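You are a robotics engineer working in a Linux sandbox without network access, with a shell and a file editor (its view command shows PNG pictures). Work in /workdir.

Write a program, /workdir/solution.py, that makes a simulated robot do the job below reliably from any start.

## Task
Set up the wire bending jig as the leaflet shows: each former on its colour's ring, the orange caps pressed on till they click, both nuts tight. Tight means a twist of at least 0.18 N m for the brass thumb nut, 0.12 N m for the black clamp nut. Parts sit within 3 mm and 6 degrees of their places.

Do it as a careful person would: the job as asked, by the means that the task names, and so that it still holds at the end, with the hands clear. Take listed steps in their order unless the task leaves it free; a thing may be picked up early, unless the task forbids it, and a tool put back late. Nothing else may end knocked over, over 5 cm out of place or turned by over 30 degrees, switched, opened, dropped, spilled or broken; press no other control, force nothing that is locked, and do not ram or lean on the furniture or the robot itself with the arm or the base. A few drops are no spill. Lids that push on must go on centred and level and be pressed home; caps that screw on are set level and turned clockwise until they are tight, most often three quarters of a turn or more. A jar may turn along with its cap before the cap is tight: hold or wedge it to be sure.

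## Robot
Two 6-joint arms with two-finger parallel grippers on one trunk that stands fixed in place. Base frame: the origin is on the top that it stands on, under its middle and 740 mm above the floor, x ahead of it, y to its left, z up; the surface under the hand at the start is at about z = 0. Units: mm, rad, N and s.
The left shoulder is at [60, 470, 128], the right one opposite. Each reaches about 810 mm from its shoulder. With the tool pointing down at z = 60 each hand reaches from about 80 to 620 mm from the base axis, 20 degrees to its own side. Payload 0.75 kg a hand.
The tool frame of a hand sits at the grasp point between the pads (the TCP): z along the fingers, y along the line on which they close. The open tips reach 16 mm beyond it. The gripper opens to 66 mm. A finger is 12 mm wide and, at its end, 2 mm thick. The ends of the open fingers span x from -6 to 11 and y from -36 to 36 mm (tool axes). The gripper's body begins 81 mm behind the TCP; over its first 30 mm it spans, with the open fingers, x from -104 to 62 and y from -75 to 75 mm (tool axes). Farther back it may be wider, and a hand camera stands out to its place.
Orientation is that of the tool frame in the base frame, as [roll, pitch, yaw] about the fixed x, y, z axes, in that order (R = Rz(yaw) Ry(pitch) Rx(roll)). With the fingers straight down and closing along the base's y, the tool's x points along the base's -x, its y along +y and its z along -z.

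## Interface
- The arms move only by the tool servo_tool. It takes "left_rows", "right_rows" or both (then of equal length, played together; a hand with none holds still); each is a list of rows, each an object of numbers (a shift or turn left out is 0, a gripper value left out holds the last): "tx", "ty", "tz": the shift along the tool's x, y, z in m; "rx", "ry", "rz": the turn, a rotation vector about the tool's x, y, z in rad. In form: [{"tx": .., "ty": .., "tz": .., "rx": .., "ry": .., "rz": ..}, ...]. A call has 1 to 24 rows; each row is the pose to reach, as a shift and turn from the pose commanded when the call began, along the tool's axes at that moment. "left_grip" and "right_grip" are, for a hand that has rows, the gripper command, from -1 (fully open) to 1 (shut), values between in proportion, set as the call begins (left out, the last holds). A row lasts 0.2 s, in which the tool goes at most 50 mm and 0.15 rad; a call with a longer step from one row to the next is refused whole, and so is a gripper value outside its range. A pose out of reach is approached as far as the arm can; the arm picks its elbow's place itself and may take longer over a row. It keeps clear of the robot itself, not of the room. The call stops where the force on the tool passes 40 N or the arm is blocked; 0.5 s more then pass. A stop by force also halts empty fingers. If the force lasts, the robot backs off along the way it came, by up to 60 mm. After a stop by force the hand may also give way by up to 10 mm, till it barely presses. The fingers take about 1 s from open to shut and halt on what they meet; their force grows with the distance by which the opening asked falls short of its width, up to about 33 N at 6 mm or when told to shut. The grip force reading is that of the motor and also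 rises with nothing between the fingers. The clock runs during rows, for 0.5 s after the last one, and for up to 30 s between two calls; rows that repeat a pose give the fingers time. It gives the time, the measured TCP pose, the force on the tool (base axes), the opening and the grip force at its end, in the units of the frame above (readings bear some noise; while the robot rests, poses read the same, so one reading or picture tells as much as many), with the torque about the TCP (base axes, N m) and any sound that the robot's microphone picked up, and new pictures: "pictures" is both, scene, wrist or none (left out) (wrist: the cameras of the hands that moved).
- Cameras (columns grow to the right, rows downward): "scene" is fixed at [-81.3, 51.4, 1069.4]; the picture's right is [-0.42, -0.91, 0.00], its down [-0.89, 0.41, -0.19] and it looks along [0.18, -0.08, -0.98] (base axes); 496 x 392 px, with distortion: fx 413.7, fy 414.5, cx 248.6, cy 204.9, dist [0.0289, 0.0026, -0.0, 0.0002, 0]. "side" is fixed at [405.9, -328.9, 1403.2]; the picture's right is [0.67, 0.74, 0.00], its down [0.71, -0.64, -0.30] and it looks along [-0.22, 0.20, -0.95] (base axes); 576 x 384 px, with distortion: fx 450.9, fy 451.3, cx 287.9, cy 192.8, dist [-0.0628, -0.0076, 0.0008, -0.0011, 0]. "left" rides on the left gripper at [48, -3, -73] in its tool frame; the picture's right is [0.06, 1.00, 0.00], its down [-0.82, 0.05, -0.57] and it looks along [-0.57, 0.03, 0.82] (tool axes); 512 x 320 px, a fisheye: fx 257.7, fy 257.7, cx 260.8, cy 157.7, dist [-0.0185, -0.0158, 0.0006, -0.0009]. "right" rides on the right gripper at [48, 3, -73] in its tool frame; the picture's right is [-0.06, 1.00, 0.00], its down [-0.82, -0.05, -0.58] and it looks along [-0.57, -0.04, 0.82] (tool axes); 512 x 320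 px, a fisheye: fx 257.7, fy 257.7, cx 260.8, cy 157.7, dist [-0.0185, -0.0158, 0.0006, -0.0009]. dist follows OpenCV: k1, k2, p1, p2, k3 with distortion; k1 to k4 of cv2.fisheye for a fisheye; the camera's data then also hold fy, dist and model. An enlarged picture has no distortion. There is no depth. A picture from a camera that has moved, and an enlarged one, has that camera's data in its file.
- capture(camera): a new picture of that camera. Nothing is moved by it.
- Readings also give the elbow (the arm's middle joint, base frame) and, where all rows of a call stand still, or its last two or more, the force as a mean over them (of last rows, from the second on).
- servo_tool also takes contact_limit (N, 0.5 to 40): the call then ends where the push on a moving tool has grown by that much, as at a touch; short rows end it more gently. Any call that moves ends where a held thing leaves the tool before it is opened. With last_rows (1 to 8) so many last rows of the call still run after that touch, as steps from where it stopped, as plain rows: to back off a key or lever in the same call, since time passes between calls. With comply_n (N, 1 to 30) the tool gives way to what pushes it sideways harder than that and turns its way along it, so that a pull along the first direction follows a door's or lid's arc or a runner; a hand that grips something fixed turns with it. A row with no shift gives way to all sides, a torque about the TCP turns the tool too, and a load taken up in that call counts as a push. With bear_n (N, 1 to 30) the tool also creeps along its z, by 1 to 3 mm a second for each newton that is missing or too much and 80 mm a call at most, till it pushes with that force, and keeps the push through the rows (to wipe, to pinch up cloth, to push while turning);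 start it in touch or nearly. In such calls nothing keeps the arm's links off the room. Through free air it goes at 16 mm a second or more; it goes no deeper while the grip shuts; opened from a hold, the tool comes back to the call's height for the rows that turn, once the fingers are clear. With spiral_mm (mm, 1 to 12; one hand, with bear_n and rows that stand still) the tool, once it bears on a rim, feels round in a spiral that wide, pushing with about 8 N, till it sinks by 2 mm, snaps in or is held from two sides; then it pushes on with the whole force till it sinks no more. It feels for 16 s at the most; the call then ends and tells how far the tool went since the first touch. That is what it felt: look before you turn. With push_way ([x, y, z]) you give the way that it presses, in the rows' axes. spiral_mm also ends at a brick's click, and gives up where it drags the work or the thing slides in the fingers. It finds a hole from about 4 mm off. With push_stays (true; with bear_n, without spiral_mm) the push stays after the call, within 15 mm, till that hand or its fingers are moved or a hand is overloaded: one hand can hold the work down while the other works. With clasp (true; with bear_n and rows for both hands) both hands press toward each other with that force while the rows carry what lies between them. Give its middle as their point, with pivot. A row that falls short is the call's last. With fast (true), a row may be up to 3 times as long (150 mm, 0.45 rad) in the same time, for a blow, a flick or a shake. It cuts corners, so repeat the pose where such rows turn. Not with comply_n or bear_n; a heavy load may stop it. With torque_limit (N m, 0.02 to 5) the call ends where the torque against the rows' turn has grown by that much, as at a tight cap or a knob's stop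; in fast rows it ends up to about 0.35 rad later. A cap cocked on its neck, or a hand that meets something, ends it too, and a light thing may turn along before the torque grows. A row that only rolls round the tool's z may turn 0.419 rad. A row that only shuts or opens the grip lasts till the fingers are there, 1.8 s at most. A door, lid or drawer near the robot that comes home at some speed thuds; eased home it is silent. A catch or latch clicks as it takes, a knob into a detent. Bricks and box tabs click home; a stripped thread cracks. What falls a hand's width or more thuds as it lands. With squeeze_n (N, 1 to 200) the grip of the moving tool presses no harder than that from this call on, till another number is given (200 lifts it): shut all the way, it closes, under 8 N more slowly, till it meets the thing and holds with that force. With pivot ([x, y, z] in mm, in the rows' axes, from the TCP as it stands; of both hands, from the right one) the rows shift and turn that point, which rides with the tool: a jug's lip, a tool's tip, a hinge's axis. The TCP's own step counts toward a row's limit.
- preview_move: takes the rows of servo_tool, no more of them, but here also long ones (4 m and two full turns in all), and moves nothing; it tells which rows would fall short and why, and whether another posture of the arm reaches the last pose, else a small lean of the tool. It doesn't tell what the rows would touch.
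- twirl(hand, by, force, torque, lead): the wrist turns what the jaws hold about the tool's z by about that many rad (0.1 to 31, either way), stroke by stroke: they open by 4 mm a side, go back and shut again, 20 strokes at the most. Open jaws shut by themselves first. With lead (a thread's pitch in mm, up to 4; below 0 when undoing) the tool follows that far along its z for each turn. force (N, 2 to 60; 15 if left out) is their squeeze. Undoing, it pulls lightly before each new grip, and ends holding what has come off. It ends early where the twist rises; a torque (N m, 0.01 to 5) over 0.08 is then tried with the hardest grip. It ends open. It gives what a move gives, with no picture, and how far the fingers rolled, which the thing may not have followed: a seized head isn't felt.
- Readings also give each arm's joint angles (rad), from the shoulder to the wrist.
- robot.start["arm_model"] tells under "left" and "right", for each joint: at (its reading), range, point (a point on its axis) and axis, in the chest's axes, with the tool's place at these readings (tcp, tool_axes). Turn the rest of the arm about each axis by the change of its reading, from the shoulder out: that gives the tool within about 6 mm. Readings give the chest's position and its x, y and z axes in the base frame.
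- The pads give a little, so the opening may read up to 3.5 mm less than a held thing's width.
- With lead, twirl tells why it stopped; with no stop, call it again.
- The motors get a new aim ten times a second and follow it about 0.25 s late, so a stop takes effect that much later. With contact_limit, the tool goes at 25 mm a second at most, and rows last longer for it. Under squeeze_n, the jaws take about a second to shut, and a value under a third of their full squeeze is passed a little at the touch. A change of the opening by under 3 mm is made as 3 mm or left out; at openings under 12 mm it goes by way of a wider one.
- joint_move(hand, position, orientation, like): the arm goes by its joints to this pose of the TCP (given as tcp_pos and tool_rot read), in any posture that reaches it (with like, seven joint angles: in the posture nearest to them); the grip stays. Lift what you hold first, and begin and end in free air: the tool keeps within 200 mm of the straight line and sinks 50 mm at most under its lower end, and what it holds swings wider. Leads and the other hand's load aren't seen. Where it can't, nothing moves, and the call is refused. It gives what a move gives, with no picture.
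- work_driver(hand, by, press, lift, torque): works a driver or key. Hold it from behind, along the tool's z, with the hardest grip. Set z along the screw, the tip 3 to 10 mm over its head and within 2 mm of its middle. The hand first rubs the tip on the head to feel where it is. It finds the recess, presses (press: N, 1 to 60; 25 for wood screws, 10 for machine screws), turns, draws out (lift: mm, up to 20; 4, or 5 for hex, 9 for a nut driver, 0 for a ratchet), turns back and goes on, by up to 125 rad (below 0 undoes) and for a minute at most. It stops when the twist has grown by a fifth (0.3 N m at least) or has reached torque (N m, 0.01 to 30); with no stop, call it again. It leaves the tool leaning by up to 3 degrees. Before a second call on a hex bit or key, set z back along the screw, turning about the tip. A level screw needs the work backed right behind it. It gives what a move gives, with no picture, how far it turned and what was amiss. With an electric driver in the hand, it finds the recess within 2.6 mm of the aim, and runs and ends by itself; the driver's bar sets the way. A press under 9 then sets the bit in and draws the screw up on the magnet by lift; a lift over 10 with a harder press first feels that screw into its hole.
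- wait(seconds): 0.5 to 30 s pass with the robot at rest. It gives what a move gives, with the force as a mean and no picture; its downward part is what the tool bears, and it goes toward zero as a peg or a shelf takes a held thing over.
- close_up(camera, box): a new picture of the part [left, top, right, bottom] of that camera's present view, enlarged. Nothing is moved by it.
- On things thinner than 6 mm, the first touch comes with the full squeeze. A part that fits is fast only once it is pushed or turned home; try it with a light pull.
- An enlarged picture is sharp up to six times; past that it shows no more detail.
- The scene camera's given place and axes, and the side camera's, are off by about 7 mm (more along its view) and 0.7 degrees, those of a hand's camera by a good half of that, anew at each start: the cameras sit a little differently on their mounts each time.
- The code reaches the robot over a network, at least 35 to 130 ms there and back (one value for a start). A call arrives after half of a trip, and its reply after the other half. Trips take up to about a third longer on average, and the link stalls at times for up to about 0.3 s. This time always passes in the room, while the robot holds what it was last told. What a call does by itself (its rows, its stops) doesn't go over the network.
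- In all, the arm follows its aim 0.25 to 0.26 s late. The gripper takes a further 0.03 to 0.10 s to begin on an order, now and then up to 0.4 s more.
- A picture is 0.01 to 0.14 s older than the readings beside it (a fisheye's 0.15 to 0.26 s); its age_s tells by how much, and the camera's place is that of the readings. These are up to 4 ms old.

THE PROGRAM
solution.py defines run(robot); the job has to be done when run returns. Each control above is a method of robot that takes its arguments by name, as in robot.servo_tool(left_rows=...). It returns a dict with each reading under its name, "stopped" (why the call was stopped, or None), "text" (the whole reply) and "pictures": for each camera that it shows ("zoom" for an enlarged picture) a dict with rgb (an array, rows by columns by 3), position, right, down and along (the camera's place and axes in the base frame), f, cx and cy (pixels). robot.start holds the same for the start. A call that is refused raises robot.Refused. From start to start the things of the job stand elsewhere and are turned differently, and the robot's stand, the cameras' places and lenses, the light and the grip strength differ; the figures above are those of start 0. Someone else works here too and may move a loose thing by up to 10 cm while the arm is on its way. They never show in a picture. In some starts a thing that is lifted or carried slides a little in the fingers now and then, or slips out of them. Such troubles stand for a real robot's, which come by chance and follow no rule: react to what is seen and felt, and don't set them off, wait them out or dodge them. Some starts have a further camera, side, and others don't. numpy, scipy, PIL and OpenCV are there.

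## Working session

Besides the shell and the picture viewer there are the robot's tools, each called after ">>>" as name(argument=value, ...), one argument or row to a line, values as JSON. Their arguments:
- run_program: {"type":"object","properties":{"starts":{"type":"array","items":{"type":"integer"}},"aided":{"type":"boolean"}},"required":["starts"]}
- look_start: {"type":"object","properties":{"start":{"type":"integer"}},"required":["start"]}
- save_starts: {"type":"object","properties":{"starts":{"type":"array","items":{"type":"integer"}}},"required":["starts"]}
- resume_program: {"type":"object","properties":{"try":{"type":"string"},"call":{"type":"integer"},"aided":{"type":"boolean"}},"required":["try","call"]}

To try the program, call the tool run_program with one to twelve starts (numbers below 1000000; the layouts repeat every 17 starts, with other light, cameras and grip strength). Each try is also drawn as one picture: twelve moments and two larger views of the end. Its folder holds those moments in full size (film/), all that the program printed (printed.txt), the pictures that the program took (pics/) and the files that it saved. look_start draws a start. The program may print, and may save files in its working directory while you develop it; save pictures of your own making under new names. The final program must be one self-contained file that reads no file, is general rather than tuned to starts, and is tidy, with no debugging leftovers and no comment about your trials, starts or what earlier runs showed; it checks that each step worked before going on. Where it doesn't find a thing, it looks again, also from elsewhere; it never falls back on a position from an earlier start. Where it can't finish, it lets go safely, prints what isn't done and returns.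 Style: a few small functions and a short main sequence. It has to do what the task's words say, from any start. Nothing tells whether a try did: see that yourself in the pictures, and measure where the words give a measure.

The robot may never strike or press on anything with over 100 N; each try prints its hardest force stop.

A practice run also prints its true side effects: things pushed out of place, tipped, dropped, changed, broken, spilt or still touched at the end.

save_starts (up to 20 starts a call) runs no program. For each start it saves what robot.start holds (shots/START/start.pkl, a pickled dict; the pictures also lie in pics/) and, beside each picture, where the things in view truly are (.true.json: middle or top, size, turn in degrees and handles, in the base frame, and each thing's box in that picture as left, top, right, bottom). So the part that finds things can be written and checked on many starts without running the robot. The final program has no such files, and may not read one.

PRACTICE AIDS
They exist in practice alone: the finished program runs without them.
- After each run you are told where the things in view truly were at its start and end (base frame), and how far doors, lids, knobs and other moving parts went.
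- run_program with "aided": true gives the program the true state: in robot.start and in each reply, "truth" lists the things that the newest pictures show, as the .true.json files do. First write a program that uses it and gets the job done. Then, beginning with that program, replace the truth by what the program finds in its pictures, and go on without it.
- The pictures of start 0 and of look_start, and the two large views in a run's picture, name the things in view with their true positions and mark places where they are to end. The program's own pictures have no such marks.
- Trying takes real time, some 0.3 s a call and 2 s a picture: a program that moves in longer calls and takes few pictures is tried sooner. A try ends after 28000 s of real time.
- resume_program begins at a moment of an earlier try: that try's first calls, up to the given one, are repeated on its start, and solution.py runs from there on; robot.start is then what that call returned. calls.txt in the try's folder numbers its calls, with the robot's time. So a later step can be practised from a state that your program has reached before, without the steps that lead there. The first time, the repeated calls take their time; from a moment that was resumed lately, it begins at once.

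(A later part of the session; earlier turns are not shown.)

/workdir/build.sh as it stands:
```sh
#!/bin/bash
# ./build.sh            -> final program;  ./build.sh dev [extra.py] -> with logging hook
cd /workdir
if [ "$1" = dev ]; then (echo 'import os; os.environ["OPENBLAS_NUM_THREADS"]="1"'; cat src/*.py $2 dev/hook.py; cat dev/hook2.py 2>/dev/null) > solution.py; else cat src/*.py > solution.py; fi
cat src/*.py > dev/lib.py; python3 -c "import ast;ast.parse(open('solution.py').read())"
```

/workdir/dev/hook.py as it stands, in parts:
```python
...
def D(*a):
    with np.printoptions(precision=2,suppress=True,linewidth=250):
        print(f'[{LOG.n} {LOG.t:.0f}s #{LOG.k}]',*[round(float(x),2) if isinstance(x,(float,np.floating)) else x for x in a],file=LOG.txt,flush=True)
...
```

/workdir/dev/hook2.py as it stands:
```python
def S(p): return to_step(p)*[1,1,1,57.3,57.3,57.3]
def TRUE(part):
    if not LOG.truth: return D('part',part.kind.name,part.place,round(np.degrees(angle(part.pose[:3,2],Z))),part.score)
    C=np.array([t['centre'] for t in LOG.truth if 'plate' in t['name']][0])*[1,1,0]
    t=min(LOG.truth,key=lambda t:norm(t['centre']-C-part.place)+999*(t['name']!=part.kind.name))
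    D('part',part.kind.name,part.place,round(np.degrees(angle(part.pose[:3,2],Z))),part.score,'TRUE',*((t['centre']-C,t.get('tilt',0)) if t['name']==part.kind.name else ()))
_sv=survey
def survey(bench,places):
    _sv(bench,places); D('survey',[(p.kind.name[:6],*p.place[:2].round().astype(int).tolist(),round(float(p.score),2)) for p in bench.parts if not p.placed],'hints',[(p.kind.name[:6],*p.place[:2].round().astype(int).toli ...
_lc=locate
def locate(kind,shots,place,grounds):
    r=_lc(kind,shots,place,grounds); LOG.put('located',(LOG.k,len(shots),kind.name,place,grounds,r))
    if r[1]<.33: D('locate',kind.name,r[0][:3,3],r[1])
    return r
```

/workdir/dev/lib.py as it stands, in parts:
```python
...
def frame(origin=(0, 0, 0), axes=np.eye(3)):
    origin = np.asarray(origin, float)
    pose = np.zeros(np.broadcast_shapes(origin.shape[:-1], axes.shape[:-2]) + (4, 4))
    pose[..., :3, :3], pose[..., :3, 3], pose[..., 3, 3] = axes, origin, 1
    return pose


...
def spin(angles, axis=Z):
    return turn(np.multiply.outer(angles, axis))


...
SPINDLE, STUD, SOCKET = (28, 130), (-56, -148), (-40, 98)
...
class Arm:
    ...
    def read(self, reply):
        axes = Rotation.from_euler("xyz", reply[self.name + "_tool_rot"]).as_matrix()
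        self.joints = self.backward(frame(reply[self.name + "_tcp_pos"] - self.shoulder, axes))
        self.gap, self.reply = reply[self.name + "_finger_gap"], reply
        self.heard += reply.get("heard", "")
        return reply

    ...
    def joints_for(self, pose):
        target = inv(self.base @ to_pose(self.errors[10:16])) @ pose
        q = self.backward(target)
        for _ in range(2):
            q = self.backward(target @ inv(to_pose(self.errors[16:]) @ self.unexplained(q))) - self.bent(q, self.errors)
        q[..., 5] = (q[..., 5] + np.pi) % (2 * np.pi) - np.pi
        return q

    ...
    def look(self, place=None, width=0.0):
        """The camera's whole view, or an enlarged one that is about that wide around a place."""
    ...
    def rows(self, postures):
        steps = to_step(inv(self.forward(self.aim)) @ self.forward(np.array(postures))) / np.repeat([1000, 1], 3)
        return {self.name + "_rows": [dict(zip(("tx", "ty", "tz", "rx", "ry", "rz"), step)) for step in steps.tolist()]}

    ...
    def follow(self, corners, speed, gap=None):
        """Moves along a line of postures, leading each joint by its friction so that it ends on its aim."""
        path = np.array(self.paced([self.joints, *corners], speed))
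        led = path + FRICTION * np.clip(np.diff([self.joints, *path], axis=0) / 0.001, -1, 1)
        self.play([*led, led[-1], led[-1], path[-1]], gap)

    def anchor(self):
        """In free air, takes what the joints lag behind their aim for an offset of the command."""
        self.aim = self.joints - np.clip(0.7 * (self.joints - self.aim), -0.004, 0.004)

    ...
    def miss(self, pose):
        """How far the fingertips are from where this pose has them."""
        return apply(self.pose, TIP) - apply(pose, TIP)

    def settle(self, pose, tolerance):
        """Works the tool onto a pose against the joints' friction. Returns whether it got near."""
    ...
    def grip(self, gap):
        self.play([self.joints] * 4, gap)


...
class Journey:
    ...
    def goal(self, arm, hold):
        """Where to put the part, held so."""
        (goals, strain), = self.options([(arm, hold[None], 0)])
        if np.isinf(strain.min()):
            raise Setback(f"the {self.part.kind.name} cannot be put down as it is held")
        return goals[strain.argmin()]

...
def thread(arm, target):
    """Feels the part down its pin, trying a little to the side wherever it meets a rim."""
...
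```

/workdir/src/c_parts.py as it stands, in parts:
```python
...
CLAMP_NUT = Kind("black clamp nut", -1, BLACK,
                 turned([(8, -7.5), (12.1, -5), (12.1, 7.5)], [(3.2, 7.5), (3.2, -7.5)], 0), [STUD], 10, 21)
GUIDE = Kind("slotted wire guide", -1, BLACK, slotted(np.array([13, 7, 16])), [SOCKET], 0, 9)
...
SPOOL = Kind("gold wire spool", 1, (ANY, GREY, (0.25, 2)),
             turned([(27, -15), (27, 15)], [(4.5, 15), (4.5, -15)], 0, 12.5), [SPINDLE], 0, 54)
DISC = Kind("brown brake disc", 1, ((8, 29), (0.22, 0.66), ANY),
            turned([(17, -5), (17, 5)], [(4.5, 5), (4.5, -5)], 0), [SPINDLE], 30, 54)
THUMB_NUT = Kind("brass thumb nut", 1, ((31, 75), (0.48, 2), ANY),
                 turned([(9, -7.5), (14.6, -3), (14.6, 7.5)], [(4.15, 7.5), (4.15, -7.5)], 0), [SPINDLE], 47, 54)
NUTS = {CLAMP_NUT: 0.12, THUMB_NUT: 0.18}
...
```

```bash
cd /workdir; grep -E "roll|OFFSET|sink|SETB|heard|=====|after" runs/013_start0/dev.txt | sed -E 's/ +/ /g' | cut -c1-170 | awk '/=====/{p=($0~/nut/)} p'
```

```text
[46 65s #22] ===== black clamp nut
[91 135s #37] sink [0.26 0.51 9.28] [0.0, -1.4, 2.8] 23.5
[92 137s #37] sink [0.9 2.28 8.67] [0.4, -0.9, 6.8] 23.5
[92 137s #37] OFFSET rest 8.67
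[96 143s #37] sink [-0.19 0.44 7.98] [-0.2, -1.1, -1.6] 23.5
[97 145s #37] sink [0.99 0.45 1.71] [1.9, 3.2, 0.8] 23.5
[98 147s #37] sink [ 0.57 -0.08 1.11] [0.7, -0.9, 7.2] 23.5
[99 148s #37] roll 0.2 lag [ 1.47 6.36 5.53 1.22 -11.5 -0.56] M 0.0 F [-0.7, -3.2, 6.9] gap 23.2 [0.74 0.05 0.99]
[100 150s #37] roll 0.4 lag [ 0.11 6.45 5.1 4.27 -10.67 -0.82] M -0.04 F [-1.3, -5.7, 6.2] gap 23.2 [0.82 0.05 0.91]
[101 152s #37] roll 0.6 lag [ 0.99 5.57 6.25 2.51 -12.21 -0.16] M 0.05 F [-1.5, -5.9, 7.0] gap 23.2 [0.82 0.08 0.9 ]
[102 154s #37] roll 0.8 lag [ 2.14 6.39 5.06 0.24 -10.6 3.25] M 0.09 F [-0.5, -2.0, 6.4] gap 23.2 [0.8 0.06 0.88]
[103 156s #37] roll 1.0 lag [ 0.61 5.53 5.96 3.65 -11.93 -4.16] M -0.07 F [-1.8, -5.1, 6.7] gap 23.2 [ 0.87 -0.01 0.82]
[104 157s #37] roll 1.2 lag [ 0.77 5.76 5.66 3.41 -11.68 3.27] M 0.1 F [-0.3, -5.8, 6.2] gap 23.2 [ 0.87 -0.03 0.82]
[105 159s #37] roll 1.4 lag [ 1.18 5.94 5. 2.57 -10.76 4.39] M 0.1 F [-0.6, -5.0, 5.4] gap 23.2 [ 0.85 -0.06 0.71]
[106 161s #37] roll 1.6 lag [ 0. 6.07 4.9 4.45 -10.91 -3.61] M 0.03 F [-0.9, -5.4, 4.6] gap 23.2 [ 0.77 -0.11 0.74]
[107 162s #37] roll 1.8 lag [ 0.14 6.31 4.17 4.07 -9.87 2.02] M 0.11 F [0.5, -2.7, 6.4] gap 23.2 [ 0.75 -0.13 0.64]
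[108 164s #37] roll 2.0 lag [ 1.02 6.04 4.54 2.73 -10.52 -2.07] M -0.02 F [-2.2, -5.5, 5.9] gap 23.2 [ 0.78 -0.18 0.63]
[109 166s #37] roll 2.2 lag [ 1.15 7.11 3.12 3.27 -9.21 -1.07] M 0.03 F [0.1, -1.9, 5.6] gap 23.2 [ 0.86 -0.39 0.64]
[110 168s #37] roll 2.4 lag [ 0.44 8.09 1.81 3.91 -7.43 -3.03] M 0.01 F [-1.1, -2.4, 6.3] gap 23.2 [ 0.73 -0.37 0.65]
[111 170s #37] roll 2.6 lag [ 0.83 8.02 1.91 3.45 -7.54 5.62] M 0.12 F [-2.2, -5.8, 1.7] gap 23.2 [ 0.81 -0.39 0.65]
[112 171s #37] roll 2.8 lag [ 0.44 8.5 1.28 3.99 -6.6 0.84] M 0.07 F [-2.0, -4.9, 2.5] gap 23.2 [ 0.76 -0.37 0.65]
[113 173s #37] roll 3.0 lag [ 1.08 7.44 2.29 2.21 -7.68 -3.73] M 0.04 F [0.3, -1.4, 3.3] gap 23.2 [ 0.67 -0.27 0.55]
[114 175s #37] roll 3.2 lag [ 2.35 7.15 2.63 -0.11 -8.13 1.61] M 0.08 F [0.9, -1.5, 3.1] gap 23.2 [ 0.7 -0.27 0.54]
[115 176s #37] roll 3.4 lag [ 0.13 6.46 3.29 3.7 -9.03 -6.1 ] M 0.02 F [0.4, -2.8, 3.5] gap 23.2 [ 0.63 -0.25 0.46]
[116 178s #37] roll 3.6 lag [ 0.57 6.49 3.24 2.96 -8.99 -0.37] M 0.02 F [-1.0, -3.4, 3.2] gap 23.2 [ 0.64 -0.27 0.46]
[117 180s #37] roll 3.8 lag [ 0.16 6.97 2.61 3.14 -8.2 -4.88] M 0.09 F [-1.5, -4.8, 2.9] gap 23.2 [ 0.53 -0.25 0.47]
[118 182s #37] roll 4.0 lag [ 0.58 6.45 2.86 1.84 -8.35 -0.75] M -0.04 F [-1.1, -5.3, 3.0] gap 23.2 [ 0.46 -0.22 0.36]
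[119 184s #37] roll 4.2 lag [ 1.22 6.89 2.23 0.99 -7.36 -0.76] M -0.03 F [0.7, -3.0, 4.4] gap 23.0 [ 0.52 -0.23 0.35]
[120 185s #37] roll 4.4 lag [ 0.7 6.79 2.36 2.04 -7.11 -1.79] M 0.01 F [-0.2, -2.7, 4.5] gap 23.0 [ 0.57 -0.14 0.35]
[121 187s #37] roll 4.6 lag [-0.45 6.83 1.92 4.31 -5.93 -2.19] M 0.03 F [0.1, -2.5, 3.0] gap 23.0 [ 0.61 -0.07 0.25]
[122 189s #37] roll 4.8 lag [ 0.22 6.83 1.84 3.26 -5.59 -1.77] M 0.06 F [-0.5, -2.1, 3.6] gap 23.0 [ 0.66 -0.04 0.24]
[123 190s #37] roll 5.0 lag [ 1.17 5.96 2.55 1.38 -6.46 -3.45] M 0.1 F [-0.4, -2.8, 2.8] gap 23.0 [ 0.66 -0.03 0.12]
[124 192s #37] roll 5.2 lag [ 0.47 5.74 2.86 2.98 -6.7 -1.92] M 0.11 F [0.3, -1.6, 3.6] gap 23.0 [ 0.71 -0. 0.13]
[125 194s #37] roll 5.4 lag [ 2.15 5.76 2.7 -0.39 -6.43 2.94] M 0.05 F [0.2, -1.7, 4.6] gap 23.0 [0.68 0.01 0.1 ]
[126 196s #37] roll 5.6 lag [ 0.2 4.36 3.52 4.25 -6.41 -3.75] M 0.02 F [0.9, -2.8, 4.0] gap 23.0 [ 0.9 0.12 -0.18]
[134 214s #38] roll 0.2 lag [ 0.46 5.58 2.99 3.33 -6.83 -2.53] M 0.11 F [-2.4, -5.6, 3.4] gap 23.8 [ 0.76 -0.02 0.11]
[135 215s #38] roll 0.4 lag [ 0.22 4.93 3.49 4.13 -7.55 -0.47] M 0.08 F [-0.8, -5.5, 3.1] gap 23.8 [ 0.8 -0.06 0.01]
[136 217s #38] roll 0.6 lag [ 0.64 5.4 2.83 3.44 -6.67 1.22] M 0.09 F [-0.5, -2.9, 3.0] gap 23.8 [ 0.82 -0.08 0.01]
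[137 219s #38] roll 0.8 lag [ 0.93 4.65 3.44 2.84 -7.22 2.76] M 0.1 F [-0.7, -5.3, 3.2] gap 23.8 [ 0.82 -0.03 -0.1 ]
[138 220s #38] roll 1.0 lag [ 0.64 4.54 3.61 3.05 -7.84 0.37] M 0.06 F [-0.7, -4.2, 2.9] gap 23.8 [ 0.74 -0.09 -0.09]
[139 222s #38] roll 1.2 lag [ 0.69 3.94 4.05 3.41 -7.95 -2.64] M 0.09 F [-1.6, -4.0, 3.1] gap 23.8 [ 0.85 -0.04 -0.18]
[140 224s #38] roll 1.4 lag [ 1.76 4.24 3.58 1.21 -7.53 4.91] M 0.09 F [-1.6, -4.4, 2.5] gap 23.8 [ 0.81 -0.07 -0.2 ]
[141 226s #38] roll 1.6 lag [ 1.61 4.04 3.91 1.56 -8.24 -1.17] M 0.04 F [-1.5, -4.7, 3.3] gap 23.8 [ 0.8 -0.13 -0.19]
[142 228s #38] roll 1.8 lag [ 0.32 4.61 2.81 4.13 -6.49 -4.69] M 0.01 F [0.2, -2.5, 3.5] gap 23.8 [ 0.82 -0.14 -0.26]
[143 229s #38] roll 2.0 lag [ 1.35 5.19 1.94 1.59 -4.94 -2.87] M -0.05 F [0.0, -2.1, 2.9] gap 23.8 [ 0.74 -0.05 -0.29]
[144 231s #38] roll 2.2 lag [ 1.18 4.97 2.3 2.4 -5.47 -0.37] M 0.07 F [0.0, -5.1, -0.5] gap 23.8 [ 0.83 -0.08 -0.27]
[145 233s #38] roll 2.4 lag [ 0.47 5.11 1.75 3.67 -4.58 1.26] M 0.09 F [-1.7, -4.7, 2.9] gap 23.8 [ 0.82 -0.08 -0.36]
[146 235s #38] roll 2.6 lag [ 0.8 5.15 1.72 3.33 -4.48 5.79] M 0.08 F [-0.6, -3.6, 1.0] gap 23.8 [ 0.89 -0.09 -0.36]
[147 236s #38] roll 2.8 lag [ 0.26 4.46 1.88 3.98 -4.07 -1.23] M 0.1 F [0.6, -2.1, 1.1] gap 23.8 [ 0.83 0.02 -0.55]
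[148 238s #38] roll 3.0 lag [ 0.87 5.37 0.59 2.34 -2.11 0.25] M 0.06 F [-0.7, -1.8, 1.0] gap 23.8 [ 0.76 0.05 -0.57]
[149 240s #38] roll 3.2 lag [ 0.96 5.6 -0.14 2.42 -0.65 6.1 ] M 0.18 F [-1.3, -2.9, -1.2] gap 23.8 [ 0.83 0.07 -0.67]
[150 242s #38] roll 3.4 lag [ 0.73 5.74 -0.32 2.61 -0.32 8.5 ] M 0.1 F [-0.4, -0.9, 0.3] gap 23.8 [ 0.8 0.09 -0.67]
[151 243s #38] roll 3.6 lag [ 0.53 5.52 0.05 3.47 -1.36 1.6 ] M 0.12 F [0.5, -2.4, -0.5] gap 23.5 [ 0.83 -0.02 -0.65]
[152 245s #38] roll 3.8 lag [ 0.24 5.29 -0.04 3.43 -1.32 0.29] M 0.0 F [-0.9, -4.4, 0.5] gap 23.5 [ 0.71 -0.03 -0.75]
[153 247s #38] roll 4.0 lag [ 0.24 4.6 0.92 3.29 -3.12 5.28] M 0.16 F [-2.3, -6.3, 0.6] gap 23.5 [ 0.66 -0.11 -0.74]
[154 249s #38] roll 4.2 lag [ 0.5 4.57 0.53 2.99 -1.9 -2.41] M 0.07 F [-0.4, -1.5, 1.4] gap 23.5 [ 0.73 0. -0.85]
[155 250s #38] roll 4.4 lag [ 1.14 3.98 1.29 1.9 -3.21 -2.08] M 0.05 F [0.8, -1.7, 0.7] gap 23.5 [ 0.74 -0.04 -0.85]
[156 252s #38] roll 4.6 lag [ 1.19 4.33 0.75 1.65 -2.08 3.17] M 0.07 F [-0.5, -1.9, 1.2] gap 23.5 [ 0.73 0.01 -0.87]
[157 254s #38] roll 4.8 lag [ 0.67 3.99 0.81 3.09 -1.74 -1.04] M 0.11 F [0.1, -1.5, 0.9] gap 23.5 [ 0.83 0.05 -0.97]
[158 256s #38] roll 5.0 lag [ 1.39 4.04 0.67 1.89 -1.85 -3.35] M 0.09 F [0.5, -1.3, 1.5] gap 23.5 [ 0.84 -0.01 -0.98]
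[159 257s #38] roll 5.2 lag [ 0.77 3.41 1.55 2.78 -3.17 0.67] M 0.06 F [0.3, -2.3, 0.4] gap 23.5 [ 0.78 -0.01 -0.98]
[160 259s #38] roll 5.4 lag [ 0.79 3.17 1.86 2.9 -3.5 0.75] M 0.04 F [-0.5, -1.7, 0.6] gap 23.5 [ 0.81 0.01 -0.98]
[161 261s #38] roll 5.6 lag [ 0.11 2.72 2.08 3.96 -3.71 4.46] M 0.14 F [-1.1, -3.7, -0.9] gap 23.5 [ 0.75 0.01 -1.08]
[170 279s #40] after 0.41 [ 0.7 -0.21 -0.83]
[250 401s #63] ===== brass thumb nut
[280 451s #69] sink [ 0.32 -0.86 6.59] [1.0, -1.5, 2.6] 28.0
[281 453s #69] sink [ 0.78 -2.23 5.86] [-1.1, 1.2, 4.6] 28.0
[281 453s #69] OFFSET rest 5.86
[286 461s #69] sink [ 0.5 -0.09 5.06] [0.7, 0.6, -0.4] 28.0
[287 462s #69] sink [-0.38 -0.31 0.55] [-2.0, 2.7, -4.4] 28.0
[288 464s #69] roll 0.2 lag [ 1.04 4.85 4.2 0.33 -9.88 5.88] M 0.08 F [-2.8, 5.0, -1.8] gap 28.0 [-0.62 0.1 0.6 ]
[289 466s #69] roll 0.4 lag [ 0.7 5.52 2.92 1.35 -6.79 2.22] M 0.07 F [-1.8, 2.3, 1.4] gap 28.0 [-0.55 -0.17 0.53]
[290 468s #69] roll 0.6 lag [ 0.16 5.88 2.45 2.56 -6.5 1.38] M 0.04 F [-1.5, 1.5, 1.9] gap 28.0 [-0.6 -0.12 0.55]
[291 469s #69] roll 0.8 lag [ 0.5 6.87 0.92 1.65 -4.78 8.46] M 0.17 F [-2.4, 3.7, -1.1] gap 28.0 [-0.59 -0.03 0.54]
[292 471s #69] roll 1.0 lag [ 0.58 6.26 1.4 1.33 -5.89 -1.78] M 0.04 F [-2.9, 5.0, -1.6] gap 28.0 [-0.65 0.1 0.42]
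[293 473s #69] roll 1.2 lag [ 0.15 7.01 0.29 1.96 -4.63 6.14] M 0.16 F [-2.7, 3.7, -0.5] gap 28.0 [-0.62 0.15 0.42]
[294 475s #69] roll 1.4 lag [ 0.78 6.19 1.06 0.27 -6.04 6.03] M 0.11 F [-3.6, 5.6, -1.9] gap 28.0 [-0.61 0.28 0.29]
[295 476s #69] roll 1.6 lag [ 0.61 6.24 1.29 0.65 -5.75 1.99] M -0.03 F [-2.9, 3.7, 0.8] gap 28.0 [-0.54 0.16 0.38]
[296 478s #69] roll 1.8 lag [ 0.16 5.55 2.15 1.26 -7.31 0.19] M 0.08 F [-1.6, 0.6, 2.2] gap 28.0 [-0.54 0.27 0.33]
[297 480s #69] roll 2.0 lag [ 0.07 5.84 1.72 1.4 -6.44 5.04] M 0.13 F [-3.0, 0.4, 2.0] gap 28.0 [-0.5 0.21 0.33]
[298 482s #69] roll 2.2 lag [-0.38 6.14 1.25 1.99 -5.88 1.09] M 0.07 F [-0.8, 2.3, 1.8] gap 28.0 [-0.45 0.27 0.33]
[299 483s #69] roll 2.4 lag [ 0.38 5.88 1.25 -0.32 -6.23 1.4 ] M 0.0 F [-1.8, 3.7, 0.3] gap 28.0 [-0.37 0.43 0.22]
[300 485s #69] roll 2.6 lag [-0.18 4.77 2.46 0. -8.05 8.05] M 0.1 F [-2.5, 3.4, 1.1] gap 28.0 [-0.27 0.53 0.11]
[301 487s #69] roll 2.8 lag [-0.39 4.74 2.01 -0.13 -7.11 3.27] M 0.03 F [-2.7, 3.5, -1.4] gap 28.0 [-0.14 0.56 -0.03]
[302 489s #69] roll 3.0 lag [-1.64 3.61 3.78 2.34 -9.22 -0.74] M 0.18 F [-0.1, 0.5, 1.8] gap 28.0 [-0.08 0.51 0. ]
[303 490s #69] roll 3.2 lag [-0.9 3.85 3.31 0.4 -8.28 0.37] M -0.02 F [-0.9, 1.0, 2.3] gap 28.0 [ 0.02 0.5 -0.03]
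[304 492s #69] roll 3.4 lag [-0.88 4.09 2.58 0.09 -6.75 1.43] M -0.03 F [-0.8, 0.5, 1.7] gap 28.0 [ 0.11 0.44 -0.14]
[305 494s #69] roll 3.6 lag [-0.75 3.87 2.9 -0.27 -6.78 0.77] M 0.0 F [0.8, 1.4, 2.4] gap 28.0 [ 0.18 0.38 -0.15]
[306 496s #69] roll 3.8 lag [-1.3 2.74 4.6 0.28 -7.82 1.34] M 0.11 F [0.9, -0.5, 2.2] gap 28.0 [ 0.41 0.19 -0.14]
[307 497s #69] roll 4.0 lag [-0.81 2.1 5.51 -0.63 -8.76 3.75] M 0.15 F [-1.0, -0.2, 1.3] gap 28.0 [ 0.43 0.13 -0.14]
[308 499s #69] roll 4.2 lag [-1.42 2.7 4.4 0.82 -6.55 -0.57] M 0.0 F [-0.9, -0.1, 0.7] gap 28.0 [ 0.47 -0.01 -0.21]
[309 501s #69] roll 4.4 lag [-1.04 3.4 3.38 0.21 -4.73 1.87] M 0.04 F [0.9, -2.2, 0.6] gap 28.0 [ 0.48 -0.11 -0.2 ]
[310 503s #69] roll 4.6 lag [-0.66 3.71 2.59 -0.33 -3.22 -1.73] M 0.04 F [-0.8, -2.0, 0.0] gap 28.0 [ 0.48 -0.21 -0.29]
[311 504s #69] roll 4.8 lag [-0.54 3.09 3.19 -0.12 -3.78 -0.14] M 0.08 F [-0.3, -2.1, 1.0] gap 28.0 [ 0.43 -0.29 -0.38]
[312 506s #69] roll 5.0 lag [-0.02 3.03 3.3 -0.79 -3.81 3.98] M 0.05 F [0.8, -2.2, -0.1] gap 28.0 [ 0.38 -0.34 -0.37]
[313 508s #69] roll 5.2 lag [-0.42 2.35 4.05 0.4 -5.12 3.01] M 0.06 F [1.0, -4.3, 1.9] gap 28.0 [ 0.28 -0.31 -0.44]
[314 510s #69] roll 5.4 lag [ 0. 2.48 3.9 -0.02 -4.93 4.34] M 0.1 F [-1.0, 1.3, -1.6] gap 28.0 [ 0.21 -0.35 -0.43]
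[315 512s #69] roll 5.6 lag [ 0.76 2.28 3.8 -1.19 -4.91 2.08] M 0.06 F [0.1, -0.7, -0.7] gap 28.0 [ 0.12 -0.36 -0.54]
[323 529s #70] roll 0.2 lag [ 0.41 4.8 4.64 0.27 -9.82 0.26] M 0.06 F [0.4, -1.1, 4.0] gap 28.8 [-0.33 0.1 0.7 ]
[324 531s #70] roll 0.4 lag [-0.09 6.12 2.41 1.36 -6.89 2.42] M 0.08 F [0.9, -0.5, 5.3] gap 28.8 [-0.35 0.12 0.64]
[325 533s #70] roll 0.6 lag [ 0.36 5.93 2.61 0.16 -7.04 0.44] M 0.07 F [-0.2, 0.2, 4.2] gap 28.8 [-0.3 0.13 0.61]
[326 534s #70] roll 0.8 lag [ 0.51 6.47 1.41 -0.29 -5.71 8.17] M 0.16 F [-3.1, 4.1, 1.4] gap 28.8 [-0.3 0.21 0.5 ]
[327 536s #70] roll 1.0 lag [-0.55 6.16 1.91 1.39 -6.52 1.03] M 0.05 F [-2.2, 2.9, 2.7] gap 28.8 [-0.24 0.29 0.52]
[328 538s #70] roll 1.2 lag [ 0.13 5.71 2.08 -0.11 -6.78 0.94] M -0.01 F [-0.1, 1.0, 4.5] gap 28.8 [-0.24 0.32 0.38]
[329 540s #70] roll 1.4 lag [-0.06 6.05 1.62 0.18 -5.91 -0.79] M -0.03 F [0.3, 0.4, 3.6] gap 28.8 [-0.2 0.29 0.39]
[330 542s #70] roll 1.6 lag [ 0.25 5.7 2.38 -0.71 -6.9 2.17] M 0.0 F [-1.3, 3.4, 2.2] gap 28.8 [-0.14 0.29 0.45]
[331 543s #70] roll 1.8 lag [ 0.12 5.67 2.24 -0.59 -6.61 1.97] M 0.02 F [-0.6, 1.0, 3.3] gap 28.8 [-0.11 0.29 0.4 ]
[332 545s #70] roll 2.0 lag [-0.48 4.9 3.41 0.73 -7.99 5.69] M 0.06 F [-4.0, 5.4, 0.7] gap 28.8 [-0.1 0.22 0.42]
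[333 547s #70] roll 2.2 lag [-0.97 6.06 1.35 1.33 -5.05 0.84] M 0.04 F [-0.6, 0.8, 4.1] gap 28.8 [-0.03 0.27 0.32]
[334 548s #70] roll 2.4 lag [ 0.01 6.13 0.84 -1.28 -4.25 1.59] M -0.05 F [-0.2, 0.4, 3.6] gap 28.8 [0.08 0.33 0.2 ]
[335 550s #70] roll 2.6 lag [-0.47 3.58 3.85 -0.05 -7.97 4.78] M 0.13 F [-1.9, 4.6, 0.3] gap 28.8 [0.05 0.24 0.01]
[336 552s #70] roll 2.8 lag [-1.16 4.86 1.91 0.79 -4.85 0.32] M 0.07 F [-0.6, 0.0, 3.4] gap 28.8 [ 0.21 0.23 -0.02]
[337 554s #70] roll 3.0 lag [-1.18 3.65 3.64 0.55 -7.07 2.59] M 0.08 F [-1.1, 4.5, 1.6] gap 28.8 [ 0.26 0.23 -0.03]
[338 556s #70] roll 3.2 lag [-1.06 2.94 4.31 0.77 -7.42 0.14] M 0.0 F [-0.2, 0.5, 3.9] gap 28.8 [ 0.25 0.09 -0.13]
[339 557s #70] roll 3.4 lag [-0.6 2.08 5.5 -0.37 -8.8 4.73] M 0.16 F [-0.1, -0.2, 3.7] gap 28.8 [ 0.3 0.07 -0.15]
[340 559s #70] roll 3.6 lag [-1.21 3.31 3.45 1.22 -5.44 1.83] M 0.01 F [0.9, 0.3, 4.1] gap 28.8 [ 0.29 -0.05 -0.22]
[341 561s #70] roll 3.8 lag [-1.05 3.26 3.19 1.35 -4.8 -0.67] M 0.02 F [-0.8, 2.3, 0.9] gap 28.8 [ 0.25 -0.14 -0.32]
[342 562s #70] roll 4.0 lag [-0.75 2.36 4.5 0.86 -6.28 3.34] M 0.11 F [-1.2, 1.2, 1.2] gap 28.8 [ 0.26 -0.21 -0.32]
[343 564s #70] roll 4.2 lag [-0.35 3.57 2.73 0.32 -3.99 1.76] M -0.07 F [0.7, 1.6, 0.2] gap 28.8 [ 0.2 -0.21 -0.31]
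[344 566s #70] roll 4.4 lag [-0.14 2.43 4.08 0.23 -5.53 2.77] M 0.02 F [3.6, -4.1, 3.1] gap 28.8 [ 0.17 -0.29 -0.41]
[345 568s #70] roll 4.6 lag [ 0.12 4.71 0.43 0.04 -0.5 2.98] M 0.0 F [-0.1, 2.5, 0.6] gap 28.8 [ 0.1 -0.31 -0.48]
[346 570s #70] roll 4.8 lag [ 1.36 3.74 1.76 -2.18 -2.34 1.73] M -0.02 F [0.0, -0.3, 1.6] gap 28.8 [ 0.05 -0.35 -0.5 ]
[347 571s #70] roll 5.0 lag [ 0.75 3.87 1.7 -0.84 -2.86 1.84] M 0.1 F [1.2, -1.8, 2.9] gap 28.8 [-0.03 -0.24 -0.47]
[348 573s #70] roll 5.2 lag [ 1.02 3.98 1.21 -1.21 -2.47 3.33] M 0.04 F [0.2, -1.2, 3.3] gap 28.8 [-0.09 -0.2 -0.56]
[349 575s #70] roll 5.4 lag [ 0.66 3.68 1.76 -0.09 -3.65 0.12] M -0.06 F [-1.0, 2.2, 0.5] gap 28.8 [-0.2 -0.16 -0.53]
[350 577s #70] roll 5.6 lag [ 0.48 3.79 1.33 0.77 -3.01 -0.91] M 0.06 F [0.4, -2.0, 3.1] gap 28.8 [-0.29 -0.21 -0.6 ]
[362 599s #72] after 0.38 [-0.1 -0.17 -1.62]
```

```bash
cd /workdir; python3 - <<'E'
import re
p='src/c_parts.py'; s=open(p).read()
s=s.replace("[STUD], 10, 21)","[STUD], 6, 21)").replace("[SPINDLE], 47, 54)","[SPINDLE], 40, 54)")
open(p,'w').write(s)
E
cat > dev/x.py <<'E'
ORDER=[CLAMP_NUT,SPOOL,DISC,THUMB_NUT]
def screw(arm, part, hold):
    kind=part.kind; goal=part.pose
    mode=int(arm.robot.start['left_tcp_pos'][0]*10)%2; D('MODE',mode)
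    pitch,travel={CLAMP_NUT:(1.0,5.3),THUMB_NUT:(1.25,7.6)}[kind]
    def at(a,dz=0): return frame(dz*Z)@goal@spin(-a)@hold
    thread(arm,at(0,travel))
    j=arm.joints[5]; a=0; turned=0
    def log(t): D(t,round(turned,2),'lag',((arm.aim-arm.joints)*1000)[5],'M',arm.reply[arm.name+'_moment'][2],'Fz',arm.reply[arm.name+'_ft_force'][2],'gap',arm.gap,arm.miss(at(a)))
    high=0
    for stroke in range(12):
        while a+j<2.7 and high<25:
            d=min(0.04 if high else 0.95,2.85-a-j)
            h=max(travel-pitch*turned/6.28,-1)
            Q=arm.joints_for(np.array([at(a+d*f,h-2) for f in (0.33,0.67,1)]))
            if mode and not high:
                path=arm.joints_for(np.array([at(a+d*f,h-2) for f in np.arange(1,13)/12]))
                r=arm.read(arm.robot.servo_tool(**arm.rows(path),torque_limit=0.1))
                arm.aim=arm.joints if r['stopped'] else path[-1]
                if r['stopped']:
                    high=1; d=arm.joints[5]-j-a
            else: arm.follow(Q,14)
            a+=d; turned+=d
            log('roll')
            if high or (arm.aim-arm.joints)[5]>0.014: high+=1
        arm.look(goal[:3,3],70)
        if high>=25: break
        arm.grip(arm.gap+10)
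        arm.follow(arm.joints_for(np.array([at(b,h) for b in np.linspace(a,-2.85-j,12)])),14); a=-2.85-j; arm.anchor(); arm.settle(at(a,h),0.8)
        arm.grip(0)
E
./build.sh dev dev/x.py
```

```text
(no output)
```

>>> run_program(
  starts=[0,6,10,7,3,15],
  aided=true,
)

```text
start 0: the program ran to its end; ended at 1045 s after 540 calls; force stops 1, the hardest at 40 N; side effects: none; picture: runs/014_start0/film.png
truly, at the start (base frame, mm): wire jig plate middle [230.0, -5.0, 35.0], turned -90.0 degrees; gold wire spool middle [370.0, 379.0, 22.0], turned -62.0 degrees; brown brake disc middle [296.0, 397.0, 15.0], turned -146.0 degrees; steel roller middle [234.0, 417.0, 12.0], turned 124.0 degrees; steel roller middle [167.0, 393.0, 7.0], turned 76.0 degrees; steel roller middle [262.0, 245.0, 17.0], turned -90.0 degrees; red former middle [347.0, -226.0, 20.0], turned 59.0 degrees; yellow former middle [381.0, -357.0, 10.0], turned 42.0 degrees; green former middle [341.0, -288.0, 20.0], turned -15.0 degrees; blue former middle [217.0, -427.0, 15.0], turned -29.0 degrees; purple former middle [320.0, -338.0, 20.0], turned -136.0 degrees; slotted wire guide middle [209.0, -282.0, 26.0], turned 2.0 degrees; brass thumb nut middle [376.0, 249.0, 8.0], turned 53.0 degrees; orange axle cap middle [376.0, 191.0, 8.0], turned 57.0 degrees; orange axle cap middle [316.0, 207.0, 18.0], turned -76.0 degrees; orange axle cap middle [210.0, 245.0, 18.0], turned -90.0 degrees
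truly, at the end (base frame, mm): wire jig plate middle [231.0, -17.0, 35.0], turned -91.0 degrees; gold wire spool middle [261.0, 113.0, 31.0], turned -49.0 degrees; brown brake disc middle [261.0, 113.0, 51.0], turned 117.0 degrees; steel roller middle [234.0, 417.0, 12.0], turned 124.0 degrees; steel roller middle [167.0, 393.0, 7.0], turned 76.0 degrees; steel roller middle [262.0, 245.0, 17.0], turned -90.0 degrees; red former middle [347.0, -226.0, 20.0], turned 59.0 degrees; yellow former middle [381.0, -357.0, 10.0], turned 42.0 degrees; green former middle [341.0, -288.0, 20.0], turned -15.0 degrees; blue former middle [217.0, -427.0, 15.0], turned -29.0 degrees; purple former middle [320.0, -338.0, 20.0], turned -136.0 degrees; slotted wire guide middle [209.0, -282.0, 26.0], turned 2.0 degrees; brass thumb nut middle [261.0, 112.0, 63.0], turned -163.0 degrees; orange axle cap middle [376.0, 191.0, 8.0], turned 57.0 degrees; orange axle cap middle [316.0, 207.0, 18.0], turned -76.0 degrees; orange axle cap middle [210.0, 245.0, 18.0], turned -90.0 degrees
black clamp nut the right arm was stopped in row 9 (right hand): the held th
black clamp nut the right arm was stopped in row 9 (right hand): the held th
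brass thumb nut the left arm was stopped in row 4 (left hand): the force on 
brass thumb nut no brass thumb nut was found
real 1018 cpu 31 pics 132

start 6: the program ran to its end; ended at 753 s after 406 calls; force stops 0; side effects: none; picture: runs/014_start6/film.png
truly, at the start (base frame, mm): wire jig plate middle [330.0, -5.0, 35.0], turned -90.0 degrees; gold wire spool middle [443.0, 365.0, 25.0], turned 114.0 degrees; brown brake disc middle [472.0, 226.0, 11.0], turned -109.0 degrees; steel roller middle [287.0, 417.0, 12.0], turned 47.0 degrees; steel roller middle [468.0, 279.0, 13.0], turned -177.0 degrees; steel roller middle [362.0, 245.0, 17.0], turned -90.0 degrees; red former middle [408.0, -253.0, 20.0], turned -94.0 degrees; yellow former middle [299.0, -417.0, 17.0], turned 166.0 degrees; green former middle [399.0, -405.0, 20.0], turned -119.0 degrees; blue former middle [453.0, -428.0, 10.0], turned 135.0 degrees; purple former middle [474.0, -257.0, 10.0], turned -1.0 degrees; slotted wire guide middle [297.0, -273.0, 26.0], turned -4.0 degrees; brass thumb nut middle [420.0, 237.0, 18.0], turned -90.0 degrees; orange axle cap middle [384.0, 421.0, 8.0], turned 24.0 degrees; orange axle cap middle [339.0, 422.0, 8.0], turned 88.0 degrees; orange axle cap middle [310.0, 245.0, 18.0], turned -90.0 degrees
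truly, at the end (base frame, mm): wire jig plate middle [330.0, -5.0, 35.0], turned -90.0 degrees; gold wire spool middle [358.0, 125.0, 31.0], turned -26.0 degrees; brown brake disc middle [358.0, 125.0, 51.0], turned 131.0 degrees; steel roller middle [287.0, 417.0, 12.0], turned 47.0 degrees; steel roller middle [468.0, 279.0, 13.0], turned -177.0 degrees; steel roller middle [362.0, 245.0, 17.0], turned -90.0 degrees; red former middle [408.0, -253.0, 20.0], turned -94.0 degrees; yellow former middle [299.0, -417.0, 17.0], turned 166.0 degrees; green former middle [399.0, -405.0, 20.0], turned -119.0 degrees; blue former middle [453.0, -428.0, 10.0], turned 135.0 degrees; purple former middle [474.0, -257.0, 10.0], turned -1.0 degrees; slotted wire guide middle [297.0, -273.0, 26.0], turned -4.0 degrees; brass thumb nut middle [358.0, 125.0, 66.0], turned -65.0 degrees; orange axle cap middle [384.0, 421.0, 8.0], turned 24.0 degrees; orange axle cap middle [339.0, 422.0, 8.0], turned 88.0 degrees; orange axle cap middle [310.0, 245.0, 18.0], turned -90.0 degrees
real 639 cpu 18 pics 82

start 10: the program ran to its end; ended at 23 s after 16 calls; force stops 1, the hardest at 40 N; side effects: none; picture: runs/014_start10/film.png
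truly, at the start (base frame, mm): wire jig plate middle [330.0, -105.0, 35.0], turned -90.0 degrees; gold wire spool middle [307.0, 330.0, 21.0], turned -120.0 degrees; brown brake disc middle [465.0, 299.0, 12.0], turned 81.0 degrees; steel roller middle [469.0, 163.0, 7.0], turned 125.0 degrees; steel roller middle [356.0, 212.0, 17.0], turned -92.0 degrees; steel roller middle [469.0, 235.0, 7.0], turned -122.0 degrees; red former middle [424.0, -346.0, 20.0], turned -93.0 degrees; yellow former middle [429.0, -483.0, 20.0], turned 114.0 degrees; green former middle [481.0, -372.0, 10.0], turned -122.0 degrees; blue former middle [328.0, -515.0, 15.0], turned -123.0 degrees; purple former middle [471.0, -431.0, 10.0], turned 60.0 degrees; slotted wire guide middle [283.0, -532.0, 16.0], turned 141.0 degrees; brass thumb nut middle [432.0, 111.0, 18.0], turned -141.0 degrees; orange axle cap middle [416.0, 320.0, 8.0], turned -22.0 degrees; orange axle cap middle [414.0, 268.0, 18.0], turned 56.0 degrees; orange axle cap middle [302.0, 154.0, 18.0], turned -92.0 degrees
truly, at the end (base frame, mm): wire jig plate middle [330.0, -105.0, 35.0], turned -90.0 degrees; gold wire spool middle [307.0, 330.0, 21.0], turned -120.0 degrees; brown brake disc middle [465.0, 299.0, 12.0], turned 81.0 degrees; steel roller middle [469.0, 163.0, 7.0], turned 125.0 degrees; steel roller middle [356.0, 212.0, 17.0], turned -92.0 degrees; steel roller middle [469.0, 235.0, 7.0], turned -122.0 degrees; red former middle [424.0, -346.0, 20.0], turned -93.0 degrees; yellow former middle [429.0, -483.0, 20.0], turned 114.0 degrees; green former middle [481.0, -372.0, 10.0], turned -122.0 degrees; blue former middle [328.0, -515.0, 15.0], turned -123.0 degrees; purple former middle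 [471.0, -431.0, 10.0], turned 60.0 degrees; slotted wire guide middle [283.0, -532.0, 16.0], turned 141.0 degrees; brass thumb nut middle [432.0, 111.0, 18.0], turned -141.0 degrees; orange axle cap middle [416.0, 320.0, 8.0], turned -22.0 degrees; orange axle cap middle [414.0, 268.0, 18.0], turned 56.0 degrees; orange axle cap middle [302.0, 154.0, 18.0], turned -92.0 degrees
CRASH self.play([*led, led[-1], led[-1], path[-1]], gap)
    ~~~~~~~~~^^^^^^^^^^^^^^^^^^^^^^^^^^^^^^^^^^^^^^^^^
  File "solution.py", line 693, in play
    raise Setback(f"the {self.name} arm was {stopped}")
<run_path>.Setback: the left arm was stopped in row 13 (left hand): the force on the tool passed its limit at 40 N (the readings are from after the stop); the commanded pose is now the measured one

real 23 cpu 1 pics 7

start 7: the program ran to its end; ended at 669 s after 357 calls; force stops 0; side effects: none; picture: runs/014_start7/film.png
truly, at the start (base frame, mm): wire jig plate middle [230.0, -105.0, 35.0], turned -90.0 degrees; gold wire spool middle [318.0, 263.0, 25.0], turned -90.0 degrees; brown brake disc middle [378.0, 191.0, 5.0], turned 8.0 degrees; steel roller middle [252.0, 303.0, 17.0], turned -142.0 degrees; steel roller middle [375.0, 283.0, 7.0], turned 117.0 degrees; steel roller middle [262.0, 145.0, 17.0], turned -90.0 degrees; red former middle [366.0, -328.0, 18.0], turned 159.0 degrees; yellow former middle [377.0, -420.0, 15.0], turned 129.0 degrees; green former middle [371.0, -480.0, 16.0], turned 75.0 degrees; blue former middle [258.0, -350.0, 20.0], turned -90.0 degrees; purple former middle [317.0, -490.0, 20.0], turned -1.0 degrees; slotted wire guide middle [210.0, -380.0, 26.0], turned 0.0 degrees; brass thumb nut middle [367.0, 130.0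, 14.0], turned -25.0 degrees; orange axle cap middle [209.0, 294.0, 18.0], turned -44.0 degrees; orange axle cap middle [166.0, 320.0, 8.0], turned 31.0 degrees; orange axle cap middle [210.0, 145.0, 18.0], turned -90.0 degrees
truly, at the end (base frame, mm): wire jig plate middle [230.0, -105.0, 35.0], turned -90.0 degrees; gold wire spool middle [258.0, 25.0, 31.0], turned 53.0 degrees; brown brake disc middle [259.0, 25.0, 51.0], turned -178.0 degrees; steel roller middle [252.0, 303.0, 17.0], turned -142.0 degrees; steel roller middle [375.0, 283.0, 7.0], turned 117.0 degrees; steel roller middle [262.0, 145.0, 17.0], turned -90.0 degrees; red former middle [366.0, -328.0, 18.0], turned 159.0 degrees; yellow former middle [377.0, -420.0, 15.0], turned 129.0 degrees; green former middle [371.0, -480.0, 16.0], turned 75.0 degrees; blue former middle [258.0, -350.0, 20.0], turned -90.0 degrees; purple former middle [317.0, -490.0, 20.0], turned -1.0 degrees; slotted wire guide middle [210.0, -380.0, 26.0], turned 0.0 degrees; brass thumb nut middle [258.0, 25.0, 63.0], turned 1.0 degrees; orange axle cap middle [209.0, 294.0, 18.0], turned -44.0 degrees; orange axle cap middle [166.0, 320.0, 8.0], turned 31.0 degrees; orange axle cap middle [210.0, 145.0, 18.0], turned -90.0 degrees
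real 613 cpu 22 pics 80

start 3: the program ran to its end; ended at 543 s after 324 calls; force stops 0; side effects: none; picture: runs/014_start3/film.png
truly, at the start (base frame, mm): wire jig plate middle [280.0, -105.0, 35.0], turned -90.0 degrees; gold wire spool middle [368.0, 263.0, 25.0], turned -90.0 degrees; brown brake disc middle [224.0, 315.0, 11.0], turned -130.0 degrees; steel roller middle [293.0, 326.0, 7.0], turned -62.0 degrees; steel roller middle [387.0, 325.0, 7.0], turned 65.0 degrees; steel roller middle [312.0, 145.0, 17.0], turned -90.0 degrees; red former middle [370.0, -353.0, 20.0], turned -90.0 degrees; yellow former middle [245.0, -537.0, 10.0], turned 108.0 degrees; green former middle [341.0, -527.0, 16.0], turned 10.0 degrees; blue former middle [429.0, -329.0, 10.0], turned -107.0 degrees; purple former middle [357.0, -439.0, 20.0], turned 59.0 degrees; slotted wire guide middle [260.0, -380.0, 26.0], turned 0.0 degrees; brass thumb nut middle [431.0, 259.0, 8.0], turned 177.0 degrees; orange axle cap middle [260.0, 265.0, 18.0], turned -90.0 degrees; orange axle cap middle [407.0, 208.0, 18.0], turned -129.0 degrees; orange axle cap middle [431.0, 149.0, 8.0], turned 175.0 degrees
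truly, at the end (base frame, mm): wire jig plate middle [280.0, -105.0, 35.0], turned -90.0 degrees; gold wire spool middle [308.0, 25.0, 31.0], turned 58.0 degrees; brown brake disc middle [224.0, 315.0, 11.0], turned -130.0 degrees; steel roller middle [293.0, 326.0, 7.0], turned -62.0 degrees; steel roller middle [387.0, 325.0, 7.0], turned 65.0 degrees; steel roller middle [312.0, 145.0, 17.0], turned -90.0 degrees; red former middle [370.0, -353.0, 20.0], turned -90.0 degrees; yellow former middle [245.0, -537.0, 10.0], turned 108.0 degrees; green former middle [340.0, -526.0, 16.0], turned 11.0 degrees; blue former middle [429.0, -329.0, 10.0], turned -107.0 degrees; purple former middle [356.0, -439.0, 20.0], turned 59.0 degrees; slotted wire guide middle [260.0, -379.0, 26.0], turned 0.0 degrees; brass thumb nut middle [308.0, 25.0, 70.0], turned -58.0 degrees; orange axle cap middle [260.0, 265.0, 18.0], turned -90.0 degrees; orange axle cap middle [407.0, 208.0, 18.0], turned -129.0 degrees; orange axle cap middle [431.0, 149.0, 8.0], turned 175.0 degrees
  return _methods._mean(a, axis=axis, dtype=dtype,
  ret = ret.dtype.type(ret / rcount)
brown brake disc no brown brake disc was found
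real 475 cpu 22 pics 93

start 15: the program ran to its end; ended at 1039 s after 568 calls; force stops 0; side effects: none; picture: runs/014_start15/film.png
truly, at the start (base frame, mm): wire jig plate middle [330.0, -5.0, 35.0], turned -90.0 degrees; gold wire spool middle [448.0, 415.0, 23.0], turned 147.0 degrees; brown brake disc middle [432.0, 267.0, 15.0], turned 80.0 degrees; steel roller middle [350.0, 364.0, 17.0], turned -86.0 degrees; steel roller middle [263.0, 408.0, 12.0], turned -135.0 degrees; steel roller middle [359.0, 245.0, 17.0], turned -86.0 degrees; red former middle [469.0, -327.0, 17.0], turned 100.0 degrees; yellow former middle [415.0, -436.0, 10.0], turned 154.0 degrees; green former middle [479.0, -417.0, 10.0], turned 162.0 degrees; blue former middle [273.0, -432.0, 10.0], turned 94.0 degrees; purple former middle [404.0, -317.0, 20.0], turned -49.0 degrees; slotted wire guide middle [450.0, -271.0, 26.0], turned -136.0 degrees; brass thumb nut middle [469.0, 213.0, 12.0], turned -19.0 degrees; orange axle cap middle [298.0, 361.0, 18.0], turned -86.0 degrees; orange axle cap middle [307.0, 397.0, 18.0], turned 10.0 degrees; orange axle cap middle [346.0, 403.0, 18.0], turned -80.0 degrees
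truly, at the end (base frame, mm): wire jig plate middle [332.0, -6.0, 35.0], turned -91.0 degrees; gold wire spool middle [362.0, 123.0, 31.0], turned -16.0 degrees; brown brake disc middle [362.0, 123.0, 51.0], turned -41.0 degrees; steel roller middle [350.0, 364.0, 17.0], turned -86.0 degrees; steel roller middle [263.0, 408.0, 12.0], turned -135.0 degrees; steel roller middle [359.0, 245.0, 17.0], turned -86.0 degrees; red former middle [469.0, -327.0, 17.0], turned 100.0 degrees; yellow former middle [415.0, -436.0, 10.0], turned 154.0 degrees; green former middle [479.0, -417.0, 10.0], turned 162.0 degrees; blue former middle [273.0, -432.0, 10.0], turned 94.0 degrees; purple former middle [404.0, -317.0, 20.0], turned -49.0 degrees; slotted wire guide middle [450.0, -271.0, 26.0], turned -136.0 degrees; brass thumb nut middle [362.0, 123.0, 63.0], turned 142.0 degrees; orange axle cap middle [298.0, 361.0, 18.0], turned -86.0 degrees; orange axle cap middle [307.0, 397.0, 18.0], turned 10.0 degrees; orange axle cap middle [346.0, 403.0, 18.0], turned -80.0 degrees
brass thumb nut the left arm was stopped in row 8 (left hand): the held thin
brass thumb nut no brass thumb nut was found
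real 887 cpu 35 pics 160
```

```bash
cd /workdir; cut -c1-250 runs/014_start10/dev.txt | head -12; cut -c1-200 runs/013_start10/dev.txt | head -10; cut -c1-150 runs/014_start10/calls.txt | tail -8; for s in 0 6 7 15; do echo == $s; grep -E "MODE|SETB|>> servo|heard" runs/014_start$s/dev.txt | cut -c1-220; done
```

```text
[3 5s #1] plate 2.81 [ 6.94  7.84  3.71  2.3  -1.81  0.32]
[7 9s #3] mount [-2.58  4.44 -0.29  0.   -0.   -0.02]
[9 11s #4] plate 0.34 [ 1.96  5.85  2.01 -0.84 -0.23  0.42]
[11 14s #5] plate 0.85 [-1.31 -0.73 -0.85  0.24 -0.2   0.03]
[13 17s #6] plate 0.44 [-0.15  0.06 -0.01  0.11  0.11 -0.18]
[15 20s #7] plate 0.6 [ 0.36  0.67 -0.35 -0.41  0.42 -0.03]
[16 23s #7]   >> servo_tool stopped in row 13 (left hand): the force on the tool passed its limit at 40 N (the readings are from after the stop); the commanded pose is now the measured one ['stopped in row 13 (left hand): the force on the tool passed
[16 23s #7] Traceback (most recent call last):
  File "solution.py", line 1389, in run
    try: _run(LOG)
         ~~~~^^^^^
  File "solution.py", line 1315, in run
[3 5s #1] plate 2.86 [ 6.91  7.9   3.66  2.28 -1.83  0.32]
[7 9s #3] mount [-2.58  4.44 -0.29  0.   -0.   -0.02]
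[9 11s #4] plate 0.33 [ 2.    5.87  2.06 -0.87 -0.17  0.38]
[11 14s #5] plate 1.08 [-0.2   0.37 -0.48  0.79 -0.86  0.36]
[13 17s #6] plate 0.47 [-3.18 -1.25 -3.34  0.03 -0.43 -0.22]
[15 20s #7] plate 0.45 [-0.11  0.42 -1.25 -0.11  0.07  0.23]
[17 24s #8] plate 0.64 [0.92 0.49 0.47 0.45 0.03 0.04]
[19 28s #9] plate 1.07 [0.57 0.88 0.2  0.11 0.13 0.13]
[21 30s #10] plate 2.05 [-0.14  0.49 -1.02  0.05  0.13 -0.02]
[23 32s #11] plate 2.43 [ 0.11 -0.49  0.09 -0.2   0.01 -0.03]
9 11.2 s capture
10 13.5 s servo_tool
11 13.8 s capture
12 16.9 s servo_tool
13 17.0 s capture
14 19.9 s servo_tool
15 20.1 s capture
16 23.3 s servo_tool
== 0
[85 117s #37] MODE 0
[176 345s #44]   >> servo_tool stopped in row 9 (right hand): the held thing left the tool; the commanded pose is now the measured one ['stopped in row 9 (right hand): the held thing left the tool; the commanded pose is 
[176 345s #44] SETBACK the right arm was stopped in row 9 (right hand): the held thing left the tool; the commanded pose is now the measured one
[195 374s #50] MODE 0
[197 379s #50]   >> servo_tool stopped in row 9 (right hand): the held thing left the tool; the commanded pose is now the measured one ['stopped in row 9 (right hand): the held thing left the tool; the commanded pose is 
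[197 379s #50] SETBACK the right arm was stopped in row 9 (right hand): the held thing left the tool; the commanded pose is now the measured one
[302 540s #79] MODE 0
[452 916s #91]   >> servo_tool stopped in row 4 (left hand): the force on the tool passed its limit at 40 N (the readings are from after the stop); the commanded pose is now the measured one ['stopped in row 4 (left hand
[452 916s #91] SETBACK the left arm was stopped in row 4 (left hand): the force on the tool passed its limit at 40 N (the readings are from after the stop); the commanded pose is now the measured one
[539 1037s #132] SETBACK no brass thumb nut was found
== 6
[86 118s #37] MODE 0
[318 559s #75] MODE 0
== 7
[88 129s #37] MODE 1
[249 389s #71] MODE 1
[329 624s #78]   >> servo_tool stopped in row 12 (left hand): the torque grew by the amount asked; the commanded pose is now the measured one ['stopped in row 12 (left hand): the torque grew by the amount asked; the comm
== 15
[89 130s #37] MODE 0
[392 695s #112] MODE 0
[480 920s #119]   >> servo_tool stopped in row 8 (left hand): the held thing left the tool; the commanded pose is now the measured one ['stopped in row 8 (left hand): the held thing left the tool; the commanded pose is n
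[480 920s #119] SETBACK the left arm was stopped in row 8 (left hand): the held thing left the tool; the commanded pose is now the measured one
[567 1034s #160] SETBACK no brass thumb nut was found
```

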